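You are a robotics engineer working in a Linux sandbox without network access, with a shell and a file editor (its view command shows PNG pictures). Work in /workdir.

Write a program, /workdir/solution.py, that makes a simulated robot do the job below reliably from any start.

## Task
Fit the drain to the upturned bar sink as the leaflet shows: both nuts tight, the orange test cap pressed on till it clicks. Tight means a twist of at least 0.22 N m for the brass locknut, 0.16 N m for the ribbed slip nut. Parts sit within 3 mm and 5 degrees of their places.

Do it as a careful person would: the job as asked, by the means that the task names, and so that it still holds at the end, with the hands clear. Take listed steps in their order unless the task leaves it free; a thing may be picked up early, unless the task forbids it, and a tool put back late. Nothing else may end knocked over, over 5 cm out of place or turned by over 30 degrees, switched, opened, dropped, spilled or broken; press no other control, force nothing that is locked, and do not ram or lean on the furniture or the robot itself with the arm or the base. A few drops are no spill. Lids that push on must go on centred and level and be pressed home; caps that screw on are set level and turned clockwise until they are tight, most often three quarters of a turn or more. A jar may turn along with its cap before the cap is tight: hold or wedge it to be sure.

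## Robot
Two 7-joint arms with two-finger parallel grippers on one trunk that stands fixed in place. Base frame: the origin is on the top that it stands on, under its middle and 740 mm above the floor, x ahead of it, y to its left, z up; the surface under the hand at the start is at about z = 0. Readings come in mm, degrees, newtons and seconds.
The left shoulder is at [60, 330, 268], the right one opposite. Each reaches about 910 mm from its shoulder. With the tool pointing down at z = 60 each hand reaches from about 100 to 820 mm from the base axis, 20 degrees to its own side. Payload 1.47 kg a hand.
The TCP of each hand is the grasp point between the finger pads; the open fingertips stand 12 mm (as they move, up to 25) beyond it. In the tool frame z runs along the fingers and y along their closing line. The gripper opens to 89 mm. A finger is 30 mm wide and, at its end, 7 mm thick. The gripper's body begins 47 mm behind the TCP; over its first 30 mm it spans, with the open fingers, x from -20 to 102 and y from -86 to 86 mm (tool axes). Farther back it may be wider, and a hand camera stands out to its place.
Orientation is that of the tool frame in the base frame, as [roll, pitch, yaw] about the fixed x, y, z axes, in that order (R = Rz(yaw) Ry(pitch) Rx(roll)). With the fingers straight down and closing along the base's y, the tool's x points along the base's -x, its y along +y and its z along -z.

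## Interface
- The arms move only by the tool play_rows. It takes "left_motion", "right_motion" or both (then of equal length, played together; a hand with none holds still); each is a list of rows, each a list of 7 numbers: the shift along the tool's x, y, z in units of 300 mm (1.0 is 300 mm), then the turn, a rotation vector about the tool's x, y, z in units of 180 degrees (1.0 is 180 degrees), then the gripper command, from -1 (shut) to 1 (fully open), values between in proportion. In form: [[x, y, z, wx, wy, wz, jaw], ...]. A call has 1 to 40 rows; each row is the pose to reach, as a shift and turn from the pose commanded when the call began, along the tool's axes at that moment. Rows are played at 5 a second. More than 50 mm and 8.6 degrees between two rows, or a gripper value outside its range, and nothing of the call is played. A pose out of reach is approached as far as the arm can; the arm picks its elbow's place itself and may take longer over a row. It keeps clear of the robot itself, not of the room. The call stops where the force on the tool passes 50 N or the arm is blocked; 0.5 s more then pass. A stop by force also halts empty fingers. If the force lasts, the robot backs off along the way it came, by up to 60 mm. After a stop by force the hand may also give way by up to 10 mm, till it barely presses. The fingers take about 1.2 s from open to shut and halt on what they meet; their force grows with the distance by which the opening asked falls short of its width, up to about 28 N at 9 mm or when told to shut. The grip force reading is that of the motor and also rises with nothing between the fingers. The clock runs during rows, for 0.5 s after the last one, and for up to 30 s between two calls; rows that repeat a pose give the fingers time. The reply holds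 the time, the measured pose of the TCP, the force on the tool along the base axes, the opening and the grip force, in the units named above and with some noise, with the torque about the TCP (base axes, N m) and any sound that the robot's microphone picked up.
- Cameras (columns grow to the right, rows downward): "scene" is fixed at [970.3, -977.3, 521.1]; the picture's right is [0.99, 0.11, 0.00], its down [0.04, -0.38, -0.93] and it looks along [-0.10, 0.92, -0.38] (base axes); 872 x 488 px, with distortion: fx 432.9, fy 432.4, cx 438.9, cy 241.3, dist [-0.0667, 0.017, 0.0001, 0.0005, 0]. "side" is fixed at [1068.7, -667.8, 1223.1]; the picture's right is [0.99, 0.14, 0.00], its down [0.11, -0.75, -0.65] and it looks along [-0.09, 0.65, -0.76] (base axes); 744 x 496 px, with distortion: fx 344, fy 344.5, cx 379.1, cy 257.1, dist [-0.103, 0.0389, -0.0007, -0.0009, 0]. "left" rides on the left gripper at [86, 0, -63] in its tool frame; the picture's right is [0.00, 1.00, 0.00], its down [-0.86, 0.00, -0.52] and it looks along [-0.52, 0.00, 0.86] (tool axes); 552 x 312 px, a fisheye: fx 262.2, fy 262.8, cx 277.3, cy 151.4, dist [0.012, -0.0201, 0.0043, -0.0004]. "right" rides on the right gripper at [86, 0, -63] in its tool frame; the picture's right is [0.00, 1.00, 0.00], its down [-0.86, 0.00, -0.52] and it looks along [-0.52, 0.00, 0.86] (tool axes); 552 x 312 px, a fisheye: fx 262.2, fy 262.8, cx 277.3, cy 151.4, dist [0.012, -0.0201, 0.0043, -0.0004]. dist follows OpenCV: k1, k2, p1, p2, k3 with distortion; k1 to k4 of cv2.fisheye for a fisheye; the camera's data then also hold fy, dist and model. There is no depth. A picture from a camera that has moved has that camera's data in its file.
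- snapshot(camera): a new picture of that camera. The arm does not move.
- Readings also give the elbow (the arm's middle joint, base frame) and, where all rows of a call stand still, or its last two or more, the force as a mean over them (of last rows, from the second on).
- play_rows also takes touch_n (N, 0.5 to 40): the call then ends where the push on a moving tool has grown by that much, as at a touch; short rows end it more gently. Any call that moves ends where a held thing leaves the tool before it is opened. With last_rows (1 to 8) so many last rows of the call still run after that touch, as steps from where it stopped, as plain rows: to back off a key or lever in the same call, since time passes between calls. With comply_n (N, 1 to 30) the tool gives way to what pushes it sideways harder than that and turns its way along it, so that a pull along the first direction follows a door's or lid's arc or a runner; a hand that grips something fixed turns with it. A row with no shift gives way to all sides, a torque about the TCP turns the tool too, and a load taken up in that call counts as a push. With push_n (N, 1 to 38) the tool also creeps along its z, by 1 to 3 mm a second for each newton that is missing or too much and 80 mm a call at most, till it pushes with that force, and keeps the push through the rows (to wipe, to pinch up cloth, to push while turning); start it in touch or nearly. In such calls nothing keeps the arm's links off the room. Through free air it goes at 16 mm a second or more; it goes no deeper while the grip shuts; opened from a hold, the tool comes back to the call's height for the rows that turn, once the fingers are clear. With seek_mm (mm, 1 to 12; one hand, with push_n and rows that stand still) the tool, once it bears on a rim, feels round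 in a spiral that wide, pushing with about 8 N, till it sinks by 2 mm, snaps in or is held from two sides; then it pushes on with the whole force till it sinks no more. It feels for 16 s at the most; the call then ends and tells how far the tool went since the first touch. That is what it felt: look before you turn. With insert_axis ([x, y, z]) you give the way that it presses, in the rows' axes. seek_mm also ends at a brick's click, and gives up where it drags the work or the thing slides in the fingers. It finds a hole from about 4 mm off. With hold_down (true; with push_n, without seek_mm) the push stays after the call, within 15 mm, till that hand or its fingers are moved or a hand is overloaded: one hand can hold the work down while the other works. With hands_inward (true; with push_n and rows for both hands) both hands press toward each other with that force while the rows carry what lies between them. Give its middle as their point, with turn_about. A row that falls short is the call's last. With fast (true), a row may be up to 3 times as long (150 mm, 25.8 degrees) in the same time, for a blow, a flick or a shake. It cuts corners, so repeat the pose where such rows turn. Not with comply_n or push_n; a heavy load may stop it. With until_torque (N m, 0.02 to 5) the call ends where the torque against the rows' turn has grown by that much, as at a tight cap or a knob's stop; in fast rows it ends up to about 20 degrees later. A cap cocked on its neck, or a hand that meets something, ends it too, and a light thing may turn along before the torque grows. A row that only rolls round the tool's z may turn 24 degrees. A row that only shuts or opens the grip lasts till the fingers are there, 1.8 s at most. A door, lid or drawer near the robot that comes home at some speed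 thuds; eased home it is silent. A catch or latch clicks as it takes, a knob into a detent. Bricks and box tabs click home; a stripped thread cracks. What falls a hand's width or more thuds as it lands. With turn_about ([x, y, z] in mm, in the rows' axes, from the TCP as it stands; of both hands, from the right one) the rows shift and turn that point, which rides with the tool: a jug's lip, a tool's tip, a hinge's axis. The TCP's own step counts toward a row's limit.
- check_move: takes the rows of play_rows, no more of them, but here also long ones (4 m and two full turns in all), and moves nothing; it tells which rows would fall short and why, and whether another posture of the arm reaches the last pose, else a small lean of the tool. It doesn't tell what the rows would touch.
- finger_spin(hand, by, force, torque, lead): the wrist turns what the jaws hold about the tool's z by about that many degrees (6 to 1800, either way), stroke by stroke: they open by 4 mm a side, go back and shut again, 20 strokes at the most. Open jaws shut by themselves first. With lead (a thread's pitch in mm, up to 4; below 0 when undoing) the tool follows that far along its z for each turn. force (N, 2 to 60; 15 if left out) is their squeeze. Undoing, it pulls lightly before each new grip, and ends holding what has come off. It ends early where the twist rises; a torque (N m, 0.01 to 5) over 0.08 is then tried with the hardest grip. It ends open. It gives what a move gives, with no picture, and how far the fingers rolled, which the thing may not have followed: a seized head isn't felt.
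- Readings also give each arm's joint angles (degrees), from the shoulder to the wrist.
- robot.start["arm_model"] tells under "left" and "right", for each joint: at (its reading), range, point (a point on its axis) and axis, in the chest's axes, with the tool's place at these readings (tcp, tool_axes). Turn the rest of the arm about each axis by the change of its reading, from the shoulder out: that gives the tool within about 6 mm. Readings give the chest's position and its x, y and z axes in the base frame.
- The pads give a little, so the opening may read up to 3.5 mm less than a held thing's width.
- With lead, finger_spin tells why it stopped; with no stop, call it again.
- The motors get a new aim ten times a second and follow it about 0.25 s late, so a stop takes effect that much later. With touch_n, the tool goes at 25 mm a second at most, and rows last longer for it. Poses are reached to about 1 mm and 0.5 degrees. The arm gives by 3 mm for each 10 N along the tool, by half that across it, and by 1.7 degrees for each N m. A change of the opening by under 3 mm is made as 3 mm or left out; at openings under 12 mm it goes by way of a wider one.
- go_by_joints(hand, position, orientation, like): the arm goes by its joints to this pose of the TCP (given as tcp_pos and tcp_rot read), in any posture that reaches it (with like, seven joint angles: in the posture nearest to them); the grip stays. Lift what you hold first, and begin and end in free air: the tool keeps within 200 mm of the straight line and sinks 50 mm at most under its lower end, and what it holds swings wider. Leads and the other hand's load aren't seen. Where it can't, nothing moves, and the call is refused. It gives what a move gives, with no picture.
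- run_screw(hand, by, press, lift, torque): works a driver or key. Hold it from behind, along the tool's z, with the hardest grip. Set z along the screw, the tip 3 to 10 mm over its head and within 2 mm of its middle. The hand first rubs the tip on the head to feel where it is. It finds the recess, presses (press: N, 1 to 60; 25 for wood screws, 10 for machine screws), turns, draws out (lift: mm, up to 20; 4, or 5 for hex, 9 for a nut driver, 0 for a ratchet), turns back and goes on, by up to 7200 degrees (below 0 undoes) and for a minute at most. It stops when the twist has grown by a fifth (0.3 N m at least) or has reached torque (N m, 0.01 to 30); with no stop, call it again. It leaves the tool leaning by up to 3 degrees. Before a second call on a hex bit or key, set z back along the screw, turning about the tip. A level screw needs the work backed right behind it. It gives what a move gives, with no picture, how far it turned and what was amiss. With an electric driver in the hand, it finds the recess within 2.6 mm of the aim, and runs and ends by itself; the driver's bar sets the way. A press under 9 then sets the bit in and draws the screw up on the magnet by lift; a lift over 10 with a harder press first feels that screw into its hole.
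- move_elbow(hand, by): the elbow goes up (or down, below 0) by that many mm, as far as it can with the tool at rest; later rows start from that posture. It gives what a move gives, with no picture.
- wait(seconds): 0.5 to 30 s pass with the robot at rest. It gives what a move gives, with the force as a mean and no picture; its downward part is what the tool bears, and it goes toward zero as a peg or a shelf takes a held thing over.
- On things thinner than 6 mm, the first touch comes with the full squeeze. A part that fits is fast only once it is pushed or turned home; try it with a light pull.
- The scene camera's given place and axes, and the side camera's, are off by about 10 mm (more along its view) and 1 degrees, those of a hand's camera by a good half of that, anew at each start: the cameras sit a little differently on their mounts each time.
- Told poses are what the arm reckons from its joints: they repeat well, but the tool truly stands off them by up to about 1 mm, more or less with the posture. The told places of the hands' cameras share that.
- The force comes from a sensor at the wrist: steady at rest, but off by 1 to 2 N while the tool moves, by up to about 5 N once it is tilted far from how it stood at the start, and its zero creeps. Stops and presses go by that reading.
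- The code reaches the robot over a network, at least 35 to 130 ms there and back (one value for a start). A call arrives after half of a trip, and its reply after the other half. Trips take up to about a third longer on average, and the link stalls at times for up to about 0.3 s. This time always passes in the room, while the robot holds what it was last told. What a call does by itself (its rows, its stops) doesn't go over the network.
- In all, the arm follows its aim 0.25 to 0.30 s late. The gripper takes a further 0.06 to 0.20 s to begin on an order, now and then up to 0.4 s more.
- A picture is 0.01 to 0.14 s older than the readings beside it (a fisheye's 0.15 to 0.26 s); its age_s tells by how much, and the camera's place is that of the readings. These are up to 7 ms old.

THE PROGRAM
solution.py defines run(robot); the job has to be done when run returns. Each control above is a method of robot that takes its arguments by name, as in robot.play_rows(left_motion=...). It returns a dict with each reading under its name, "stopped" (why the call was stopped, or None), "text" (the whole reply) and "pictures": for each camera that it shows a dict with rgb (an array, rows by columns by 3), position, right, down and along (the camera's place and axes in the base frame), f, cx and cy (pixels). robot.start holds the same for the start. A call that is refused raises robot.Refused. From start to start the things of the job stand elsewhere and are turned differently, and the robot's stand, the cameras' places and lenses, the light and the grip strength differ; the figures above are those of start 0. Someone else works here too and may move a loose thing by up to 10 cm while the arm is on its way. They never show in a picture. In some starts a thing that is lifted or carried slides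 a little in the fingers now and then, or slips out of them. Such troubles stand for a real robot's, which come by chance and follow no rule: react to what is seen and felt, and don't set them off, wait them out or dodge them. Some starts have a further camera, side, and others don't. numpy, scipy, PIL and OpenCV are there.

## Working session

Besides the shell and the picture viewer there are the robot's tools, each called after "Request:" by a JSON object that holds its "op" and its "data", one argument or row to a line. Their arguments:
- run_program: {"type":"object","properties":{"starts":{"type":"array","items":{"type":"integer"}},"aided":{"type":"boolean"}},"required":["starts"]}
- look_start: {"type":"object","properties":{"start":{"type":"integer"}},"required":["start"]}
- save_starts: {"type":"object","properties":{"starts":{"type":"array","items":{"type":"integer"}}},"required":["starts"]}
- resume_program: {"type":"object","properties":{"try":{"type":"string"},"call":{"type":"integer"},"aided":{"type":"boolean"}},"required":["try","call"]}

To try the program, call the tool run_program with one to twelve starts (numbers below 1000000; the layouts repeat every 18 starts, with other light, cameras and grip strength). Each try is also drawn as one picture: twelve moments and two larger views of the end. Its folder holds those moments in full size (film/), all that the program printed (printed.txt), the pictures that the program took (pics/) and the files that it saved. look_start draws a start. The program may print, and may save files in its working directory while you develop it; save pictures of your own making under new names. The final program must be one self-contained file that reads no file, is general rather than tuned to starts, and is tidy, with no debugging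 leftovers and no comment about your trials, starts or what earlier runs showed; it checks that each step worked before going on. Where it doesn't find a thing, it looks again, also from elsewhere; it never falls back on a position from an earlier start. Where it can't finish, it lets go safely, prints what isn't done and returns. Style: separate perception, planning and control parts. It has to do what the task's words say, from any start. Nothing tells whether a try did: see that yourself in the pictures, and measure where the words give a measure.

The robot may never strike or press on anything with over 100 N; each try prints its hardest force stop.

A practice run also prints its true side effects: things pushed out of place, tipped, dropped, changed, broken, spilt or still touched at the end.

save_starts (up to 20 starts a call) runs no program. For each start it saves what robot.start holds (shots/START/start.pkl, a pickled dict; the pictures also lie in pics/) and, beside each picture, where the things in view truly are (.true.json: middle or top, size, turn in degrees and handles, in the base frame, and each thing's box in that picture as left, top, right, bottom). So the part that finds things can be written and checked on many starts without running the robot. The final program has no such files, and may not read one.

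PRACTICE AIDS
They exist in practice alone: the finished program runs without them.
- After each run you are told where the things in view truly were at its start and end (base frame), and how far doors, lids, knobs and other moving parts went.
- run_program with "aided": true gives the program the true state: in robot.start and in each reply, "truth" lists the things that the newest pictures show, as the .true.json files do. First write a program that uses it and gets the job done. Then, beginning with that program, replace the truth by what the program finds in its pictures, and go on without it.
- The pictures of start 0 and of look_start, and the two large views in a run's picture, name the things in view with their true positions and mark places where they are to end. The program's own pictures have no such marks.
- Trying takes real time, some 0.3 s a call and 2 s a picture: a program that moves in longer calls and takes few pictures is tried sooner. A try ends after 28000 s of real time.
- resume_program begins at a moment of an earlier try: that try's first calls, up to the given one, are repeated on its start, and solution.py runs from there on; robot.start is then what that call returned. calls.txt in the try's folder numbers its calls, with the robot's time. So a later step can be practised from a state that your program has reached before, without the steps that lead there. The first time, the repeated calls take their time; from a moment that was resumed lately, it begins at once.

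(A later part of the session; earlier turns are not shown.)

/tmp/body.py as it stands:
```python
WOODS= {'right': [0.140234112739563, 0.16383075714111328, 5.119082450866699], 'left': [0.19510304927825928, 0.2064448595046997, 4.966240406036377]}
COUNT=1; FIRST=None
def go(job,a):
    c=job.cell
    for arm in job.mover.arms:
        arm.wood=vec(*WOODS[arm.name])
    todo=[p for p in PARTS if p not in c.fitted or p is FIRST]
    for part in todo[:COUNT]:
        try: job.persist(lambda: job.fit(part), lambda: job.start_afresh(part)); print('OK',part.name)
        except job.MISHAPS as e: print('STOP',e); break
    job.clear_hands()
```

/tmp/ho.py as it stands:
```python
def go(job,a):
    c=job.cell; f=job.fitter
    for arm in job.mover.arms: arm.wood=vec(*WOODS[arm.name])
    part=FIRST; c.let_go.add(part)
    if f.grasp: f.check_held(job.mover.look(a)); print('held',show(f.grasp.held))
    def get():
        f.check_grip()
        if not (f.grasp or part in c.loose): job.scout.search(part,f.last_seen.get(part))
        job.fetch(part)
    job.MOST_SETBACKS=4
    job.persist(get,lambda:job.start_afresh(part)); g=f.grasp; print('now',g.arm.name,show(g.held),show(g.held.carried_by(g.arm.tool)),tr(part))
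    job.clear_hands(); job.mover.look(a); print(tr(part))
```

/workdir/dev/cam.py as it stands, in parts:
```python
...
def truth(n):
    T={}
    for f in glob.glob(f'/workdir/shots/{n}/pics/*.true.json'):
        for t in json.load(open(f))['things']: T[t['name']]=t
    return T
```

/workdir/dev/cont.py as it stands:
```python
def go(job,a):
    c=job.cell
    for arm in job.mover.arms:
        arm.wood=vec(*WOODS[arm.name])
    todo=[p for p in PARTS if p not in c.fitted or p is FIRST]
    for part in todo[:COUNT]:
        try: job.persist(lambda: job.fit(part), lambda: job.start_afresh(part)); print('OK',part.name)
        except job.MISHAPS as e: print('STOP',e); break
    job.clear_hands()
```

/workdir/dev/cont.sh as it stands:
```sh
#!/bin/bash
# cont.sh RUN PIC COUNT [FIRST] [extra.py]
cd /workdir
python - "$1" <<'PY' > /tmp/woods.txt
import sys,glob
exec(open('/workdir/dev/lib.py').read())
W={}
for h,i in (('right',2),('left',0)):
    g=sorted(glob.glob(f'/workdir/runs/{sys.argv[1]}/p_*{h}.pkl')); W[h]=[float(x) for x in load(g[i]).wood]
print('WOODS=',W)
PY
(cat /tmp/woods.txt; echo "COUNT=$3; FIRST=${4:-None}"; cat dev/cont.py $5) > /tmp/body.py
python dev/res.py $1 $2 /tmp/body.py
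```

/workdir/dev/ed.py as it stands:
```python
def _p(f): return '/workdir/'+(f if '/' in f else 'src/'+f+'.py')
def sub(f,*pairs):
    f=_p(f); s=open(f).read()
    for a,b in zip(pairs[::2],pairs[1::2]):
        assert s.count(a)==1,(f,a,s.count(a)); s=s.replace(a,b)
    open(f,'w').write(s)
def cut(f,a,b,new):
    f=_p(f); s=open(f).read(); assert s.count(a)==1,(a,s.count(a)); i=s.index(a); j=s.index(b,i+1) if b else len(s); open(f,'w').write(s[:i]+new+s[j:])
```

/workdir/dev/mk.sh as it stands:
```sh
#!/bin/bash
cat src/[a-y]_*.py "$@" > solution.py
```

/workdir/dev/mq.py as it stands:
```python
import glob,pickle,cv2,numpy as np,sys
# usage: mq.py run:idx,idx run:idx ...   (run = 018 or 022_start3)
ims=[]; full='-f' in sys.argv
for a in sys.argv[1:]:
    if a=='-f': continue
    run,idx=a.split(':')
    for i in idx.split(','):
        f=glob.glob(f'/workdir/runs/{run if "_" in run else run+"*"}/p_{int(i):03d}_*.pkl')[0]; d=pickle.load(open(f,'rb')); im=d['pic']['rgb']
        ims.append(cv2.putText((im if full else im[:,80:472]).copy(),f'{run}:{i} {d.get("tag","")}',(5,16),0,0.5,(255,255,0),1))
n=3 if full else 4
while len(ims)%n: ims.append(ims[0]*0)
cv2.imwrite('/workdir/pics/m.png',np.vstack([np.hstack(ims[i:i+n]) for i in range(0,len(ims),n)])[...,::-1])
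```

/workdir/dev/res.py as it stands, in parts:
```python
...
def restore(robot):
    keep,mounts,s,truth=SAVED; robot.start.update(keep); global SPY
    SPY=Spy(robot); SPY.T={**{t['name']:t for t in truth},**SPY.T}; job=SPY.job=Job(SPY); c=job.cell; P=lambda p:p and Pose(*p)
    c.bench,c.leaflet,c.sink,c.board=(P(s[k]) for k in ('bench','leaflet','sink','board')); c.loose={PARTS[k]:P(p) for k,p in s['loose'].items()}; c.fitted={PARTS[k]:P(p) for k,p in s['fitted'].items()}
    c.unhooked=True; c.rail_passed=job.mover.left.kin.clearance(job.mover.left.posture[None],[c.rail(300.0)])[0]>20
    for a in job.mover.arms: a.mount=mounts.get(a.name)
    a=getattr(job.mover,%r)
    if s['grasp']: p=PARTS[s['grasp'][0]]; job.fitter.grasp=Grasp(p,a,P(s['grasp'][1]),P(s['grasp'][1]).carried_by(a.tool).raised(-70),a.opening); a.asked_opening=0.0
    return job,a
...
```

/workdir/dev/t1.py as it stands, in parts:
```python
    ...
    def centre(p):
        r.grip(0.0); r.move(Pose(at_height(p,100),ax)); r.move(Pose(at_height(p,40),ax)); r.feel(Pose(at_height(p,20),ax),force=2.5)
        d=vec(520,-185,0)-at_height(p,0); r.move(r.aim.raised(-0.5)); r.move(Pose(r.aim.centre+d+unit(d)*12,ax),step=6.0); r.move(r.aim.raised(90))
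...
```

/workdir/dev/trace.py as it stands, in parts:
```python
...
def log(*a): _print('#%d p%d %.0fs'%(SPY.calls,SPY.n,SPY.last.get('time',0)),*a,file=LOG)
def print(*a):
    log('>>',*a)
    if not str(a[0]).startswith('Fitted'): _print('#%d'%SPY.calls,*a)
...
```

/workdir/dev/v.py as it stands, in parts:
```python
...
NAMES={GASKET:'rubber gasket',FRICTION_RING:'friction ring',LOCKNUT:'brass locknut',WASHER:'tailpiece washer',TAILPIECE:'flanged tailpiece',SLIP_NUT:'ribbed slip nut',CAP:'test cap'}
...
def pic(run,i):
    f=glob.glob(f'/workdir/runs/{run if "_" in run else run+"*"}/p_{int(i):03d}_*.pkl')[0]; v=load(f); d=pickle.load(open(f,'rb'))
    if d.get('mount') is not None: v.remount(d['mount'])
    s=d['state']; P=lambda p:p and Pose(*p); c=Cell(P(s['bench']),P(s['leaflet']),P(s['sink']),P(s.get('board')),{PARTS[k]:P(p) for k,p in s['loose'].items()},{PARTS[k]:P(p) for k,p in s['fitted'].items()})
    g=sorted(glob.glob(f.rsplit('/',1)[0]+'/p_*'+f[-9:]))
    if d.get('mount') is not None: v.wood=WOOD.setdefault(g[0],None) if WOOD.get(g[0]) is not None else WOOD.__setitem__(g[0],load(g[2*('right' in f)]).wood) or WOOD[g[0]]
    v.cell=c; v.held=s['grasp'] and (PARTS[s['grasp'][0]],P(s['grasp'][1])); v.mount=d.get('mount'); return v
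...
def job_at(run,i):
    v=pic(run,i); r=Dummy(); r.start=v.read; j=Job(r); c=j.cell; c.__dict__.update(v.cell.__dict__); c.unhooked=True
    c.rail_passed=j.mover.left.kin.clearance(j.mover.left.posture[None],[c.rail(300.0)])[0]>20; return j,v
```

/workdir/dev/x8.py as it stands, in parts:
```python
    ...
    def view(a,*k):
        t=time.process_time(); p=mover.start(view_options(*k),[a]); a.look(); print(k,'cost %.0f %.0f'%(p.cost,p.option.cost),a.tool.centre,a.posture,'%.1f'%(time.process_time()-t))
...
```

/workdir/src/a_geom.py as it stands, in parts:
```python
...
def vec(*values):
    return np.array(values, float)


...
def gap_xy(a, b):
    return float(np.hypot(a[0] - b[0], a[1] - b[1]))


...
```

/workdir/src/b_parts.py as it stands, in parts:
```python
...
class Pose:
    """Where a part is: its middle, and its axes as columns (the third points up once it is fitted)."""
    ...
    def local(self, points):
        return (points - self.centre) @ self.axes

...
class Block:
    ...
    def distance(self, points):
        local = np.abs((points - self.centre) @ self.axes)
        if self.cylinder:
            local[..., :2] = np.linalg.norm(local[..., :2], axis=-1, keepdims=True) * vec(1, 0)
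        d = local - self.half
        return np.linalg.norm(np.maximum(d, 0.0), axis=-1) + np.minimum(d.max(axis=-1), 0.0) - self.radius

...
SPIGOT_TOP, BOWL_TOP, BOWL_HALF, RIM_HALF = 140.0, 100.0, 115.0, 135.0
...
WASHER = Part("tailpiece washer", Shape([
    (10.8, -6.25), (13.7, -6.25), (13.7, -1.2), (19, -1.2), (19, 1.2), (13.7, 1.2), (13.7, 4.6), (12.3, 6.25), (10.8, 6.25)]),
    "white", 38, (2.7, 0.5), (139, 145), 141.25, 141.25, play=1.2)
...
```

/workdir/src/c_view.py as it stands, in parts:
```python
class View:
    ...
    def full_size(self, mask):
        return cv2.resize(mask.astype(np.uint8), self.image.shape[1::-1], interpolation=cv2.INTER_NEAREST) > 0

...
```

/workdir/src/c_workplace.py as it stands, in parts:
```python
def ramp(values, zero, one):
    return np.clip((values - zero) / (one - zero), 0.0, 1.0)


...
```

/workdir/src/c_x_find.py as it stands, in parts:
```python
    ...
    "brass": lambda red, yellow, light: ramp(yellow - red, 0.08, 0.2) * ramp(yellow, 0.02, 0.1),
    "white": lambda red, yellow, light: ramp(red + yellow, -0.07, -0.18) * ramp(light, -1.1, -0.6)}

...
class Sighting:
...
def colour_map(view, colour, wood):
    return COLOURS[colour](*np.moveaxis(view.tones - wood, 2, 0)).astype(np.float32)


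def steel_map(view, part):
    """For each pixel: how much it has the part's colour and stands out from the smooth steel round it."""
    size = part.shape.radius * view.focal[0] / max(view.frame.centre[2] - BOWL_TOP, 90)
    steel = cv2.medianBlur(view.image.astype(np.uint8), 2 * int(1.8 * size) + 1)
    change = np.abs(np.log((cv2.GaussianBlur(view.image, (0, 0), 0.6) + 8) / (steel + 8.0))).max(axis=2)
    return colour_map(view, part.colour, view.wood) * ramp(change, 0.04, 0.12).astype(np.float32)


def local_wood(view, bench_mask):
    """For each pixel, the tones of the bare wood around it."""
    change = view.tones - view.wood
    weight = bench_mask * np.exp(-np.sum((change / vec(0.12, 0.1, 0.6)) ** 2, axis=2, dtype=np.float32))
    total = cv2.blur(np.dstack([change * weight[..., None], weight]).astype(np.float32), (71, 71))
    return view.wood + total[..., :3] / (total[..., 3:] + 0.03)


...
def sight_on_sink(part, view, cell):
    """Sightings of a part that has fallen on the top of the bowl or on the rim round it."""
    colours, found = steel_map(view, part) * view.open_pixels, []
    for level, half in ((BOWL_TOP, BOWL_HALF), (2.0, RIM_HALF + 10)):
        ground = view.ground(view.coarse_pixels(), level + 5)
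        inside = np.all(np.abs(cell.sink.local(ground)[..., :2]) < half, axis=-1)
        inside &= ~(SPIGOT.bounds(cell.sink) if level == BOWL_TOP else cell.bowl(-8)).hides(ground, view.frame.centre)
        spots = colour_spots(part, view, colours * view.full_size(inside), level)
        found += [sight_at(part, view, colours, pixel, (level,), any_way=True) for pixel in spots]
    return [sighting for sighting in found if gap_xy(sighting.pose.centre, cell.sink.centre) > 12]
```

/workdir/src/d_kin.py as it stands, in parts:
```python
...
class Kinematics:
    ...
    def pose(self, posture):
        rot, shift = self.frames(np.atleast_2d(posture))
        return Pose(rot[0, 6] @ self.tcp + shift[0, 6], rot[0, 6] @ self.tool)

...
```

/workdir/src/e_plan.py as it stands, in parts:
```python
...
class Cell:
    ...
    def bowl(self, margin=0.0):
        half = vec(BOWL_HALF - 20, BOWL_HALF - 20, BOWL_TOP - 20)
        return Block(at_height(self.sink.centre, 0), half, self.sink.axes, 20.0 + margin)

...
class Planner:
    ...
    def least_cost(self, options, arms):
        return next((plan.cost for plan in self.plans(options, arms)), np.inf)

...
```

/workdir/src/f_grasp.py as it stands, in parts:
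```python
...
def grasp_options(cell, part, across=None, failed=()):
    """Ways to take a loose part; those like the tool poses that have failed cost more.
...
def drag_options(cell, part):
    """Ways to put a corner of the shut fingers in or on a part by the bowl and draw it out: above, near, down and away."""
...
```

View /workdir/pics/m.png

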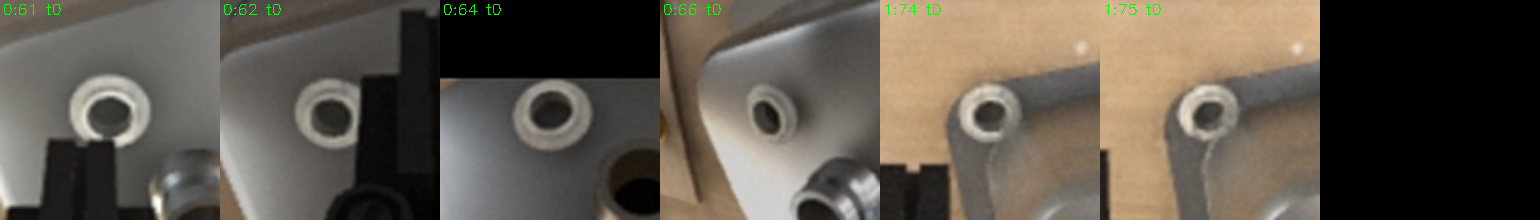

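```bash
cd /workdir; cat > /tmp/w2.py <<'E'
exec(open('/workdir/dev/v.py').read())
old=steel_map
def new(view,part):
    size = part.shape.radius * view.focal[0] / max(view.frame.centre[2] - BOWL_TOP, 90)
    steel = cv2.medianBlur(view.image.astype(np.uint8), 2 * int(1.8 * size) + 1)
    change = np.log((cv2.GaussianBlur(view.image, (0, 0), 0.6) + 8) / (steel + 8.0))
    red,yellow,light=np.moveaxis(view.tones-view.wood,2,0)
    return (ramp(change[...,2],0.04,0.14)*ramp(red+yellow,0.02,-0.06)*ramp(light,-1.1,-0.6)).astype(np.float32)
for run,ii in (('053_start0',(60,61,62,63,64,65,66,67,70,71)),('053_start1',(74,75,76,77,79,81,85)),('053_start2',(109,110,111)),('053_start6',(55,56,57))):
    for i in ii:
        v=pic(run,i); t=vec(*v.truth[NAMES[WASHER]]['centre']) if NAMES[WASHER] in v.truth else vec(0,0,0); out=[]
        for f in (old,new):
            steel_map=f; ss=sight_on_sink(WASHER,v,v.cell)
            hit=[s for s in ss if gap_xy(s.pose.centre,t)<15]; rest=[s.score for s in ss if gap_xy(s.pose.centre,t)>=15]
            b=max(hit,key=lambda s:s.score) if hit else None
            out.append('%s false %.2f'%('%.2f t%2.0f'%(b.score,b.pose.tilt) if b else '  --    ',max(rest+[0])))
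        print(run[4:],i,out)
E
python /tmp/w2.py
```

```text
start0 60 ['0.69 t20 false 0.58', '0.65 t47 false 0.87']
start0 61 ['0.89 t 1 false 0.79', '1.33 t 7 false 0.96']
start0 62 ['  --     false 0.79', '0.88 t45 false 0.81']
start0 63 ['0.79 t12 false 0.67', '  --     false 0.96']
start0 64 ['  --     false 0.71', '  --     false 0.76']
start0 65 ['0.82 t 2 false 0.78', '  --     false 0.80']
start0 66 ['  --     false 0.68', '  --     false 0.84']
start0 67 ['  --     false 0.55', '  --     false 0.75']
start0 70 ['  --     false 0.71', '  --     false 0.77']
start0 71 ['  --     false 0.60', '  --     false 0.61']
start1 74 ['0.89 t47 false 0.74', '1.27 t13 false 0.72']
start1 75 ['0.84 t54 false 0.57', '1.30 t 1 false 0.71']
start1 76 ['  --     false 0.67', '1.07 t28 false 0.72']
start1 77 ['0.81 t 2 false 0.64', '  --     false 0.64']
start1 79 ['0.84 t23 false 0.74', '1.26 t 2 false 0.73']
start1 81 ['  --     false 0.60', '0.79 t40 false 0.84']
start1 85 ['  --     false 0.71', '1.24 t 3 false 0.77']
start2 109 ['  --     false 0.63', '  --     false 0.76']
start2 110 ['  --     false 0.71', '  --     false 1.00']
start2 111 ['  --     false 0.67', '  --     false 0.73']
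start6 55 ['  --     false 0.66', '  --     false 0.78']
start6 56 ['  --     false 0.74', '  --     false 0.75']
start6 57 ['  --     false 0.76', '  --     false 0.76']
```

```bash
cd /workdir; python - <<'E'
exec(open('/workdir/dev/ed.py').read())
cut('c_x_find','def steel_map','def local_wood','''def steel_map(view, part):
    """For each pixel: how much it has the part's colour and stands out from the smooth steel round it."""
    size = part.shape.radius * view.focal[0] / max(view.frame.centre[2] - BOWL_TOP, 90)
    steel = cv2.medianBlur(view.image.astype(np.uint8), 2 * int(1.8 * size) + 1)
    change = np.log((cv2.GaussianBlur(view.image, (0, 0), 0.6) + 8) / (steel + 8.0))
    if part.colour == "white":
        return colour_map(view, "pale", view.wood) * ramp(change[..., 2], 0.04, 0.14).astype(np.float32)
    return colour_map(view, part.colour, view.wood) * ramp(np.abs(change).max(axis=2), 0.04, 0.12).astype(np.float32)


''')
sub('c_x_find','''ramp(light, -1.1, -0.6)}''','''ramp(light, -1.1, -0.6),
    "pale": lambda red, yellow, light: ramp(red + yellow, 0.02, -0.06) * ramp(light, -1.1, -0.6)}''',
'''view.full_size(inside), level)''','''view.full_size(inside), level, count=7)''',
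'''    """Sightings of a part that has fallen on the top of the bowl or on the rim round it."""''','''    """Sightings of a part that has fallen on the top of the bowl or on the rim round it. Steel glints, so they count for less."""''',
'''    return [sighting for sighting in found if gap_xy(sighting.pose.centre, cell.sink.centre) > 12]''','''    return [Sighting(seen.pose, seen.score - 0.1) for seen in found if gap_xy(seen.pose.centre, cell.sink.centre) > 12]''')
E
grep -h DROPPED runs/053_start*/log.txt | grep "slip nut\|washer" | cut -c1-120; grep -l "DROPPED slip nut.*wall\(-\|[0-9]$\|[12][0-9]$\)" runs/05*/log.txt; grep -A22 "DROPPED tailpiece washer" runs/053_start2/log.txt | grep -v "park\|find_board\|on_sink" | cut -c1-150 | head -12; python dev/mq.py 053_start2:109,110,111,112
```

```text
#428 p59 605s DROPPED tailpiece washer [541.4  88.2 210.3] [540  81 106] t0 wall-56
#794 p124 1313s DROPPED slip nut [637.5 362.9 123. ] [637 339   9] t0 wall134
#433 p73 645s DROPPED tailpiece washer [597.9 169.5 156.6] [574 134   8] t0 wall4
#899 p154 1512s DROPPED slip nut [620.7 339.6 124.4] [623 336   9] t0 wall177
#656 p100 959s DROPPED tailpiece washer [560.9 117.2 188.4] [563 276  15] t180 wall154
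#803 p120 1172s DROPPED slip nut [573.  218.4 154.7] [593 150  10] t2 wall42
#655 p108 1072s DROPPED tailpiece washer [442.2 252.7 179.6] [373 339   6] t0 wall76
#1012 p176 1792s DROPPED slip nut [583.  387.1 127.6] [554 548   9] t0 wall303
#452 p61 607s DROPPED tailpiece washer [501.5 240.9 124.7] [326 338   6] t0 wall235
#678 p94 934s DROPPED slip nut [469.2 338.3 133.1] [427 262   9] t180 wall144
#413 p53 585s DROPPED tailpiece washer [499.7  57.1 220.6] [497  59 199] t2 wall-97
#586 p80 897s DROPPED slip nut [542.1 208.1 230.4] [534 207   9] t0 wall53
#397 p53 593s DROPPED tailpiece washer [467.4 118.1 208.6] [475 164   6] t0 wall40
#535 p74 809s DROPPED slip nut [609.9 138.  201.8] [606 267  13] t11 wall139
#792 p127 1231s DROPPED tailpiece washer [627.2 321.8 127.8] [1871 1302 -734] t180 wall1471
#1306 p233 2200s DROPPED slip nut [596.  135.4 202.9] [559 196   9] t0 wall60
#655 p108 1072s DROPPED tailpiece washer [442.2 252.7 179.6] [373 339   6] t0 wall76
#655 p108 1072s >> Setback: the tailpiece washer is not in the hand.
#657 p108 1075s start right c10/9 q[-96 -32 146  74   8  57  24] [440.  251.1 304.3] t156.0 y30 
#659 p109 1076s note_loose iece[351 436  41]2  cap[632 409  14]3  nut[554 542  13]4 ring[574 -40   3]3 knut[473 -81   6]0 
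#659 p109 1076s note_loose iece[351 436  41]2  cap[632 409  14]3  nut[554 542  13]4 ring[574 -40   3]3 knut[473 -81   6]0 
#661 p109 1087s start right c31/28 q[-95 -17 156 100  26  31 -29] [346.8 279.9 297.1] t144.0 y75 
#663 p110 1088s note_loose iece[351 436  41]2  cap[632 409  14]3  nut[554 542  13]4 ring[574 -40   3]3 knut[473 -81   6]0 
#663 p110 1088s note_loose iece[351 436  41]2  cap[632 409  14]3  nut[554 542  13]4 ring[574 -40   3]3 knut[473 -81   6]0 
#672 p110 1104s start right c6/4 q[-77   0 140 110 -21  55  58] [361.5 123.1 304.4] t156.0 y15 
#674 p111 1105s note_loose iece[351 436  41]2  cap[632 409  14]3  nut[554 542  13]4 ring[574 -40   3]3 knut[473 -81   6]0 
#674 p111 1105s note_loose iece[351 436  41]2  cap[632 409  14]3  nut[554 542  13]4 ring[574 -40   3]3 knut[473 -81   6]0 
#681 p111 1121s start left c8/6 q[-140  -28  127   83   26   69  -14] [684.3 324.6 298.3] t168.0 y0 
```

View /workdir/pics/m.png

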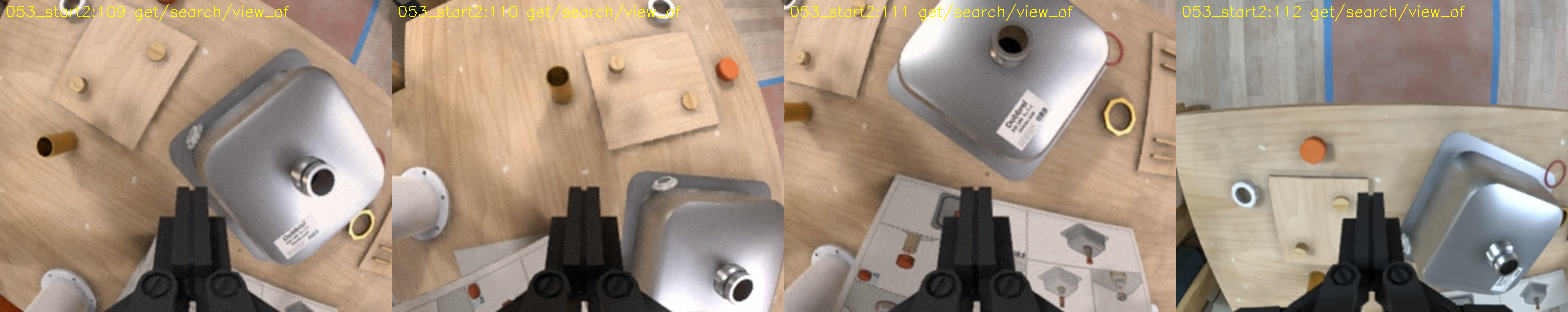

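```bash
cd /workdir; sed -i "/if f.grasp: f.check_held/d" /tmp/ho.py; cp /tmp/ho.py dev/get.py; dev/cont.sh 053_start0 59 1 WASHER dev/get.py
```

```text
call 431
```

Request:
{"op": "resume_program", "data": {
  "try": "053_start0",
  "call": 431,
  "aided": true
}}

```text
start 0: the program ran to its end; ended at 623 s after 10 calls; force stops 0; side effects: none; picture: runs/063_start0/film.png
truly, at the start (base frame, mm): upturned bar sink middle [492.0, 37.0, 70.0], turned -74.0 degrees; rubber gasket middle [609.0, -223.0, 23.0], turned 101.0 degrees; friction ring middle [544.0, -308.0, 22.0], turned 101.0 degrees; tailpiece washer middle [474.0, 485.0, 6.0], turned 35.0 degrees; flanged tailpiece middle [472.0, 310.0, 47.0], turned 163.0 degrees; brass locknut middle [452.0, -255.0, 27.0], turned 101.0 degrees; ribbed slip nut middle [633.0, 443.0, 9.0], turned -54.0 degrees; test cap middle [346.0, 393.0, 10.0], turned -162.0 degrees; leaflet middle [199.0, -36.0, 133.0], turned 90.0 degrees; pipe board middle [490.0, 360.0, 15.0], turned 90.0 degrees; ring board middle [537.0, -273.0, 11.0], turned 101.0 degrees
truly, at the end (base frame, mm): upturned bar sink middle [492.0, 37.0, 70.0], turned -74.0 degrees; rubber gasket middle [562.0, -138.0, 2.0], turned 120.0 degrees; friction ring middle [567.0, -101.0, 4.0], turned -140.0 degrees; tailpiece washer middle [540.0, 73.0, 106.0], turned -28.0 degrees; flanged tailpiece middle [472.0, 310.0, 47.0], turned 163.0 degrees; brass locknut middle [457.0, -172.0, 10.0], turned -43.0 degrees; ribbed slip nut middle [633.0, 443.0, 9.0], turned -54.0 degrees; test cap middle [346.0, 393.0, 10.0], turned -162.0 degrees; pipe board middle [490.0, 360.0, 15.0], turned 90.0 degrees; ring board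 middle [537.0, -274.0, 11.0], turned 101.0 degrees
#0 now left [ 0.   0.7 21.9] t169.1 y76 [537.8  85.6 188.5] t1.5 y-63 [540.0, 81.0, 106.0] t0 y-32.0
#10 [540.0, 73.0, 106.0] t0 y-28.0
```

```bash
cd /workdir; grep -v "park\|find_board\|note_loose" runs/063_start0/log.txt | cut -c1-170 | head -24; dev/cont.sh 053_start1 73 1 WASHER dev/get.py
```

```text
#0 p0 605s >> now left [ 0.   0.7 21.9] t169.1 y76 [537.8  85.6 188.5] t1.5 y-63 [540.0, 81.0, 106.0] t0 y-32.0
#1 p0 607s start left c1/0 q[-135  -24  153   86   17   81   26] [541.4  87.5 140. ] t169.5 y12 
#3 p0 613s feel True left [542.2  87.4 138.4] F[-0.3 -0.3  0.5] w0.0 short 2.5 
#10 p1 622s >> [540.0, 73.0, 106.0] t0 y-28.0
call 436
```

```bash
cd /workdir; sed -i 's/raised(-70),a.opening)/raised(-70),p.width)/' dev/res.py; dev/cont.sh 053_start0 59 1 WASHER dev/get.py
```

```text
call 431
```

Request:
{"op": "resume_program", "data": {
  "try": "053_start0",
  "call": 431,
  "aided": true
}}

```text
start 0: the program ran to its end; ended at 670 s after 40 calls; force stops 0; side effects: none; picture: runs/064_start0/film.png
truly, at the start (base frame, mm): upturned bar sink middle [492.0, 37.0, 70.0], turned -74.0 degrees; rubber gasket middle [609.0, -223.0, 23.0], turned 101.0 degrees; friction ring middle [544.0, -308.0, 22.0], turned 101.0 degrees; tailpiece washer middle [474.0, 485.0, 6.0], turned 35.0 degrees; flanged tailpiece middle [472.0, 310.0, 47.0], turned 163.0 degrees; brass locknut middle [452.0, -255.0, 27.0], turned 101.0 degrees; ribbed slip nut middle [633.0, 443.0, 9.0], turned -54.0 degrees; test cap middle [346.0, 393.0, 10.0], turned -162.0 degrees; leaflet middle [199.0, -36.0, 133.0], turned 90.0 degrees; pipe board middle [490.0, 360.0, 15.0], turned 90.0 degrees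; ring board middle [537.0, -273.0, 11.0], turned 101.0 degrees
truly, at the end (base frame, mm): upturned bar sink middle [492.0, 37.0, 70.0], turned -74.0 degrees; rubber gasket middle [562.0, -138.0, 2.0], turned 120.0 degrees; friction ring middle [567.0, -101.0, 4.0], turned -140.0 degrees; tailpiece washer middle [539.0, 82.0, 106.0], turned -31.0 degrees; flanged tailpiece middle [472.0, 310.0, 47.0], turned 163.0 degrees; brass locknut middle [457.0, -172.0, 10.0], turned -43.0 degrees; ribbed slip nut middle [633.0, 443.0, 9.0], turned -54.0 degrees; test cap middle [346.0, 393.0, 10.0], turned -162.0 degrees; pipe board middle [490.0, 360.0, 15.0], turned 90.0 degrees; ring board middle [537.0, -274.0, 11.0], turned 101.0 degrees
#0 Setback: the tailpiece washer is not in the hand.
#30 now right [ 0.5  0.4 21.4] t179.9 y15 [539.   80.5 180.7] t0.1 y0 [540.0, 81.0, 181.0] t0 y-31.0
#40 [539.0, 82.0, 106.0] t0 y-31.0
```

```bash
cd /workdir; grep -v "park\|find_board\|note_loose" runs/064_start0/log.txt | cut -c1-170 | head -24; dev/cont.sh 053_start1 73 1 WASHER dev/get.py
```

```text
#0 p0 605s >> Setback: the tailpiece washer is not in the hand.
#2 p0 608s start left c4/0 q[-150  -52  165   33   20  114   24] [576.2  37.  262. ] t160.0 y0 
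#5 p1 611s sight_stack [491.6  37.8 140. ] t0.0 y16 s=0.36| err [-0.4  0.8 -0. ] t0 y-74.0 
#5 p1 611s sight_on_stack tailpiece washer [492.   37.6 129.9] t0.6 y16 s=0.88| err [-48.  -43.4  23.9] t0 y-32.0 
#8 p1 616s start left c10/6 q[-137  -15  160   91    0   64   24] [601.7  87.7 298.3] t168.0 y0 
#11 p2 619s sight_on_sink ([539.1  81.4 106. ] t1.3 y0 s=1.22, [436.5  51.1 113.7] t47.3 y-9 s=0.86, [518.6 140.3 113.9] t56.0 y6 s=0.76) 
#15 p2 632s start right c3/0 q[45 31 -6 72  3 76 24] [538.6  81.3 127.4] t178.7 y15 
#18 p3 635s sight_again tailpiece washer [538.6  80.8 106.2] t0.0 y0 s=1.29| err [-1.4 -0.2  0.2] t0 y-32.0 
#18 p3 635s look_closer [538.6  80.8 106.2] t0.0 y0 
#18 p3 635s nearby_grasp opt c0 [538.6  80.8 127.6] t180.0 y15 
#23 p4 640s sight_again tailpiece washer [538.6  80.9 106.2] t0.0 y0 s=1.20| err [-1.4 -0.1  0.2] t0 y-32.0 
#23 p4 640s look_closer [538.6  80.9 106.2] t0.0 y0 
#23 p4 640s nearby_grasp opt c0 [538.6  80.9 127.6] t180.0 y15 
#25 p4 646s feel False right [538.1  81.1 127.2] F[ 0.1 -0.2  0.8] w52.9 short 0.7 
#30 p5 652s sight_held tailpiece washer from [ 0.5 -0.  21. ] ax-0.2 to [ 0.5  0.4 21.4] t179.9 y15 s=1.27 ax-0.1 | err [-1.1  0.2  0.3] t0 
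#30 p5 652s >> now right [ 0.5  0.4 21.4] t179.9 y15 [539.   80.5 180.7] t0.1 y0 [540.0, 81.0, 181.0] t0 y-31.0
#31 p5 655s start right c0/0 q[45 33 -6 72  4 75 24] [538.2  81.3 128.2] t179.9 y15 
#33 p5 661s feel True right [538.4  81.4 127.7] F[-0.1 -0.1  1.1] w36.7 short 3.5 
#40 p6 670s >> [539.0, 82.0, 106.0] t0 y-31.0
call 436
```

Request:
{"op": "resume_program", "data": {
  "try": "053_start1",
  "call": 436,
  "aided": true
}}

```text
start 1: the program crashed; ended at 809 s after 114 calls; force stops 0; side effects: drain friction is still touched; picture: runs/065_start1/film.png
truly, at the start (base frame, mm): upturned bar sink middle [479.0, 4.0, 70.0], turned -168.0 degrees; rubber gasket middle [583.0, -278.0, 23.0], turned 88.0 degrees; friction ring middle [500.0, -344.0, 22.0], turned 88.0 degrees; tailpiece washer middle [584.0, 227.0, 8.0], turned -32.0 degrees; flanged tailpiece middle [318.0, 363.0, 17.0], turned 88.0 degrees; brass locknut middle [423.0, -271.0, 27.0], turned 88.0 degrees; ribbed slip nut middle [610.0, 446.0, 9.0], turned 179.0 degrees; test cap middle [543.0, 315.0, 19.0], turned 102.0 degrees; leaflet middle [190.0, 51.0, 133.0], turned 88.0 degrees; pipe board middle [467.0, 308.0, 15.0], turned 96.0 degrees
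truly, at the end (base frame, mm): upturned bar sink middle [479.0, 7.0, 70.0], turned -168.0 degrees; rubber gasket middle [623.0, -258.0, 15.0], turned 69.0 degrees; friction ring middle [474.0, -561.0, 293.0], turned -42.0 degrees; tailpiece washer middle [574.0, 134.0, 8.0], turned -23.0 degrees; flanged tailpiece middle [318.0, 363.0, 17.0], turned 88.0 degrees; brass locknut middle [479.0, 7.0, 120.0], turned 162.0 degrees; ribbed slip nut middle [610.0, 446.0, 9.0], turned 179.0 degrees; test cap middle [543.0, 315.0, 19.0], turned 102.0 degrees; pipe board middle [467.0, 308.0, 15.0], turned 96.0 degrees; ring board middle [505.0, -309.0, 11.0], turned 87.0 degrees; leaflet middle [191.0, 50.0, 133.0], turned 88.0 degrees
#0 Setback: the tailpiece washer is not in the hand.
#25 Setback: no safe way there was found.
#49 Setback: no safe way there was found.
#81 Setback: no safe way there was found.
Traceback (most recent call last):
  File "solution.py", line 2755, in run
    def run(robot): go(*restore(robot))
                    ~~^^^^^^^^^^^^^^^^^
  File "solution.py", line 2776, in go
    job.persist(get,lambda:job.start_afresh(part)); g=f.grasp; print('now',g.arm.name,show(g.held),show(g.held.carried_by(g.arm.tool)),tr(part))
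    ~~~~~~~~~~~^^^^^^^^^^^^^^^^^^^^^^^^^^^^^^^^^^^
  File "solution.py", line 2588, in persist
    return step()
  File "solution.py", line 2774, in get
    job.fetch(part)
    ~~~~~~~~~^^^^^^
  File "solution.py", line 2615, in fetch
    self.pick_up(part)
    ~~~~~~~~~~~~^^^^^^
  File "solution.py", line 2609, in pick_up
    self.fitter.drag_out(part)
    ~~~~~~~~~~~~~~~~~~~~^^^^^^
  File "solution.py", line 2713, in g
    t=time.process_time(); r=f(*a,**k); t=time.process_time()-t
                             ~^^^^^^^^
  File "solution.py", line 2238, in drag_out
    pose, (_, way) = self.cell.loose[part], self.sweep(drag_options(self.cell, part), dip=0.4)
                                            ~~~~~~~~~~^^^^^^^^^^^^^^^^^^^^^^^^^^^^^^^^^^^^^^^^
  File "solution.py", line 2227, in sweep
    plan = self.mover.start(options, self.mover.arms)
  File "solution.py", line 2713, in g
    t=time.process_time(); r=f(*a,**k); t=time.process_time()-t
                             ~^^^^^^^^
  File "solution.py", line 1820, in start
    raise NoWay("no safe way there was found")
<run_path>.NoWay: no safe way there was found
```

```bash
cd /workdir; grep -v "park\|find_board\|note_loose" runs/065_start1/log.txt | cut -c1-170 | head -12; cat > /tmp/g.py <<'E'
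exec(open('/workdir/dev/v.py').read())
j,v=job_at('065_start1',3); c=j.cell
p=Pose(vec(574,134,8)); c.loose[WASHER]=p; print(c.sink.local(p.centre), c.bowl().distance(p.centre)); o=drag_options(c,WASHER); print(len(o),len(grasp_options(c,WASHER)), j.mover.planner.least_cost(o,j.mover.arms))
E
python /tmp/g.py; python dev/mq.py 065_start1:2,3
```

```text
#0 p0 645s >> Setback: the tailpiece washer is not in the hand.
#1 p0 647s start left c7/6 q[-131  -24  138   84   15   66    6] [659.3 169.5 298.3] t168.0 y0 
#3 p1 648s sight_on_sink ([572.8 134.9  13.6] t13.1 y4 s=1.18, [377.8 105.9  16.3] t45.1 y-9 s=0.64, [511.7  80.6 110.4] t22.1 y2 s=0.62) 
#5 p1 658s start left c50/32 q[-148  -48  157   63   18   91   48] [579.5 133.9  33.9] t161.6 y39 
#8 p2 660s sight_again tailpiece washer [571.4 134.1   6.3] t0.0 y-0 s=1.20| err [-2.6  0.1 -1.7] t0 y-23.0 
#8 p2 660s look_closer [571.4 134.1   6.3] t0.0 y-0 
#8 p2 660s nearby_grasp None 
#10 p2 666s start left c17/12 q[-152  -40  166   78   13   75   11] [617.8 134.1 115.7] t168.0 y0 
#12 p3 667s sight_again tailpiece washer [570.9 135.    6.3] t0.0 y-0 s=1.11| err [-3.1  1.  -1.7] t0 y-23.0 
#12 p3 667s look_closer [570.9 135.    6.3] t0.0 y-0 
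#15 p3 674s start left c15/12 q[-154  -19  166  114   22   47   87] [570.9 181.4 115.7] t168.0 y90 
#17 p4 675s sight_again tailpiece washer [573.  133.    6.3] t0.0 y-0 s=1.29| err [-1.  -1.  -1.7] t0 y-23.0 
[ 118.95  104.15 -132.  ] 5.640894263121954
0 8 inf
```

View /workdir/pics/m.png

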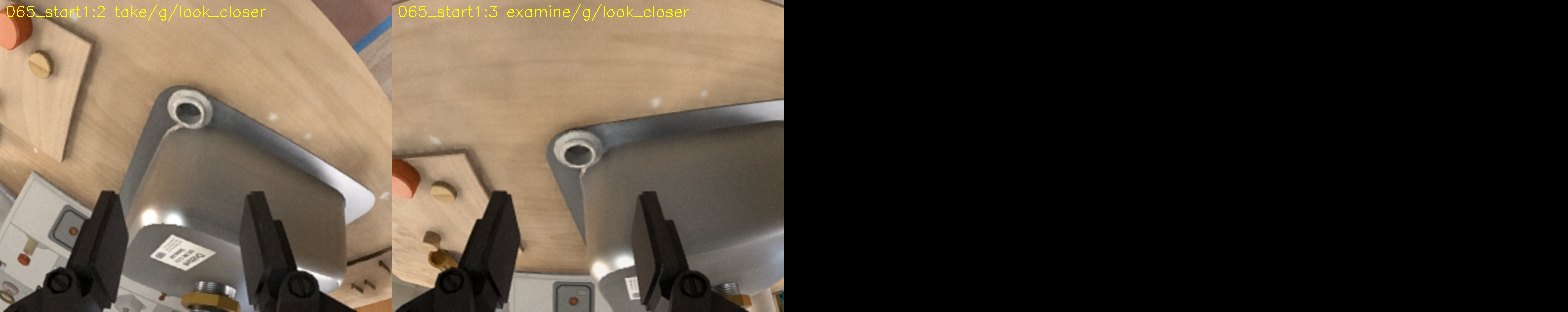

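```bash
cd /workdir; cp -r src dev/bak/src_ctx13b; dev/mk.sh dev/trace.py; (timeout 500 python dev/fake.py 17 18 2>&1 | tail -3); dev/mk.sh dev/trace.py
```

```text
    def start(n): return pickle.load(open(f'/workdir/shots/{n}/start.pkl','rb'))
                                     ~~~~^^^^^^^^^^^^^^^^^^^^^^^^^^^^^^^^^^^^^^
FileNotFoundError: [Errno 2] No such file or directory: '/workdir/shots/18/start.pkl'
```

```bash
cd /workdir; (timeout 560 python dev/fake.py 17 1 2>&1 | tail -3 | cut -c1-200); dev/mk.sh dev/trace.py; tail -3 solution.py | cut -c1-100
```

```text
17 7 calls 275 29s vi:L4/0 vi:L2/0 vi:L1/0 vi:L2/0 go:R4/0 pl:R3/0 go:L4/0 pl:L2/0 go:L7/5 pl:L2/0 st:R3/0 go:L19/1 pl:L3/0 go:R15/11 pl:R3/0 go:L8/0 pl:L2/0 st:R5/0 go:L30/11 pl:L3/0 pr:L1/0
1 7 calls 293 30s pi:R27/3 vi:L13/12 vi:L17/15 vi:L7/6 vi:L14/10 go:R18/0 pl:R3/0 go:R2/0 pl:R3/0 go:R15/12 pl:R2/0 st:R3/0 go:L14/11 pl:L12/0 go:L3/0 pl:L4/0 go:L12/11 pl:L3/0 st:R9/0 go:L12/11 pl:L2
    SPY=Spy(robot); job=SPY.job=Job(SPY); t=time.time()
    try: job.run()
    finally: _print('done %d/7, %d pictures, cpu %.0fs, wall %.0fs'%(len(job.done),SPY.n,time.proces
```

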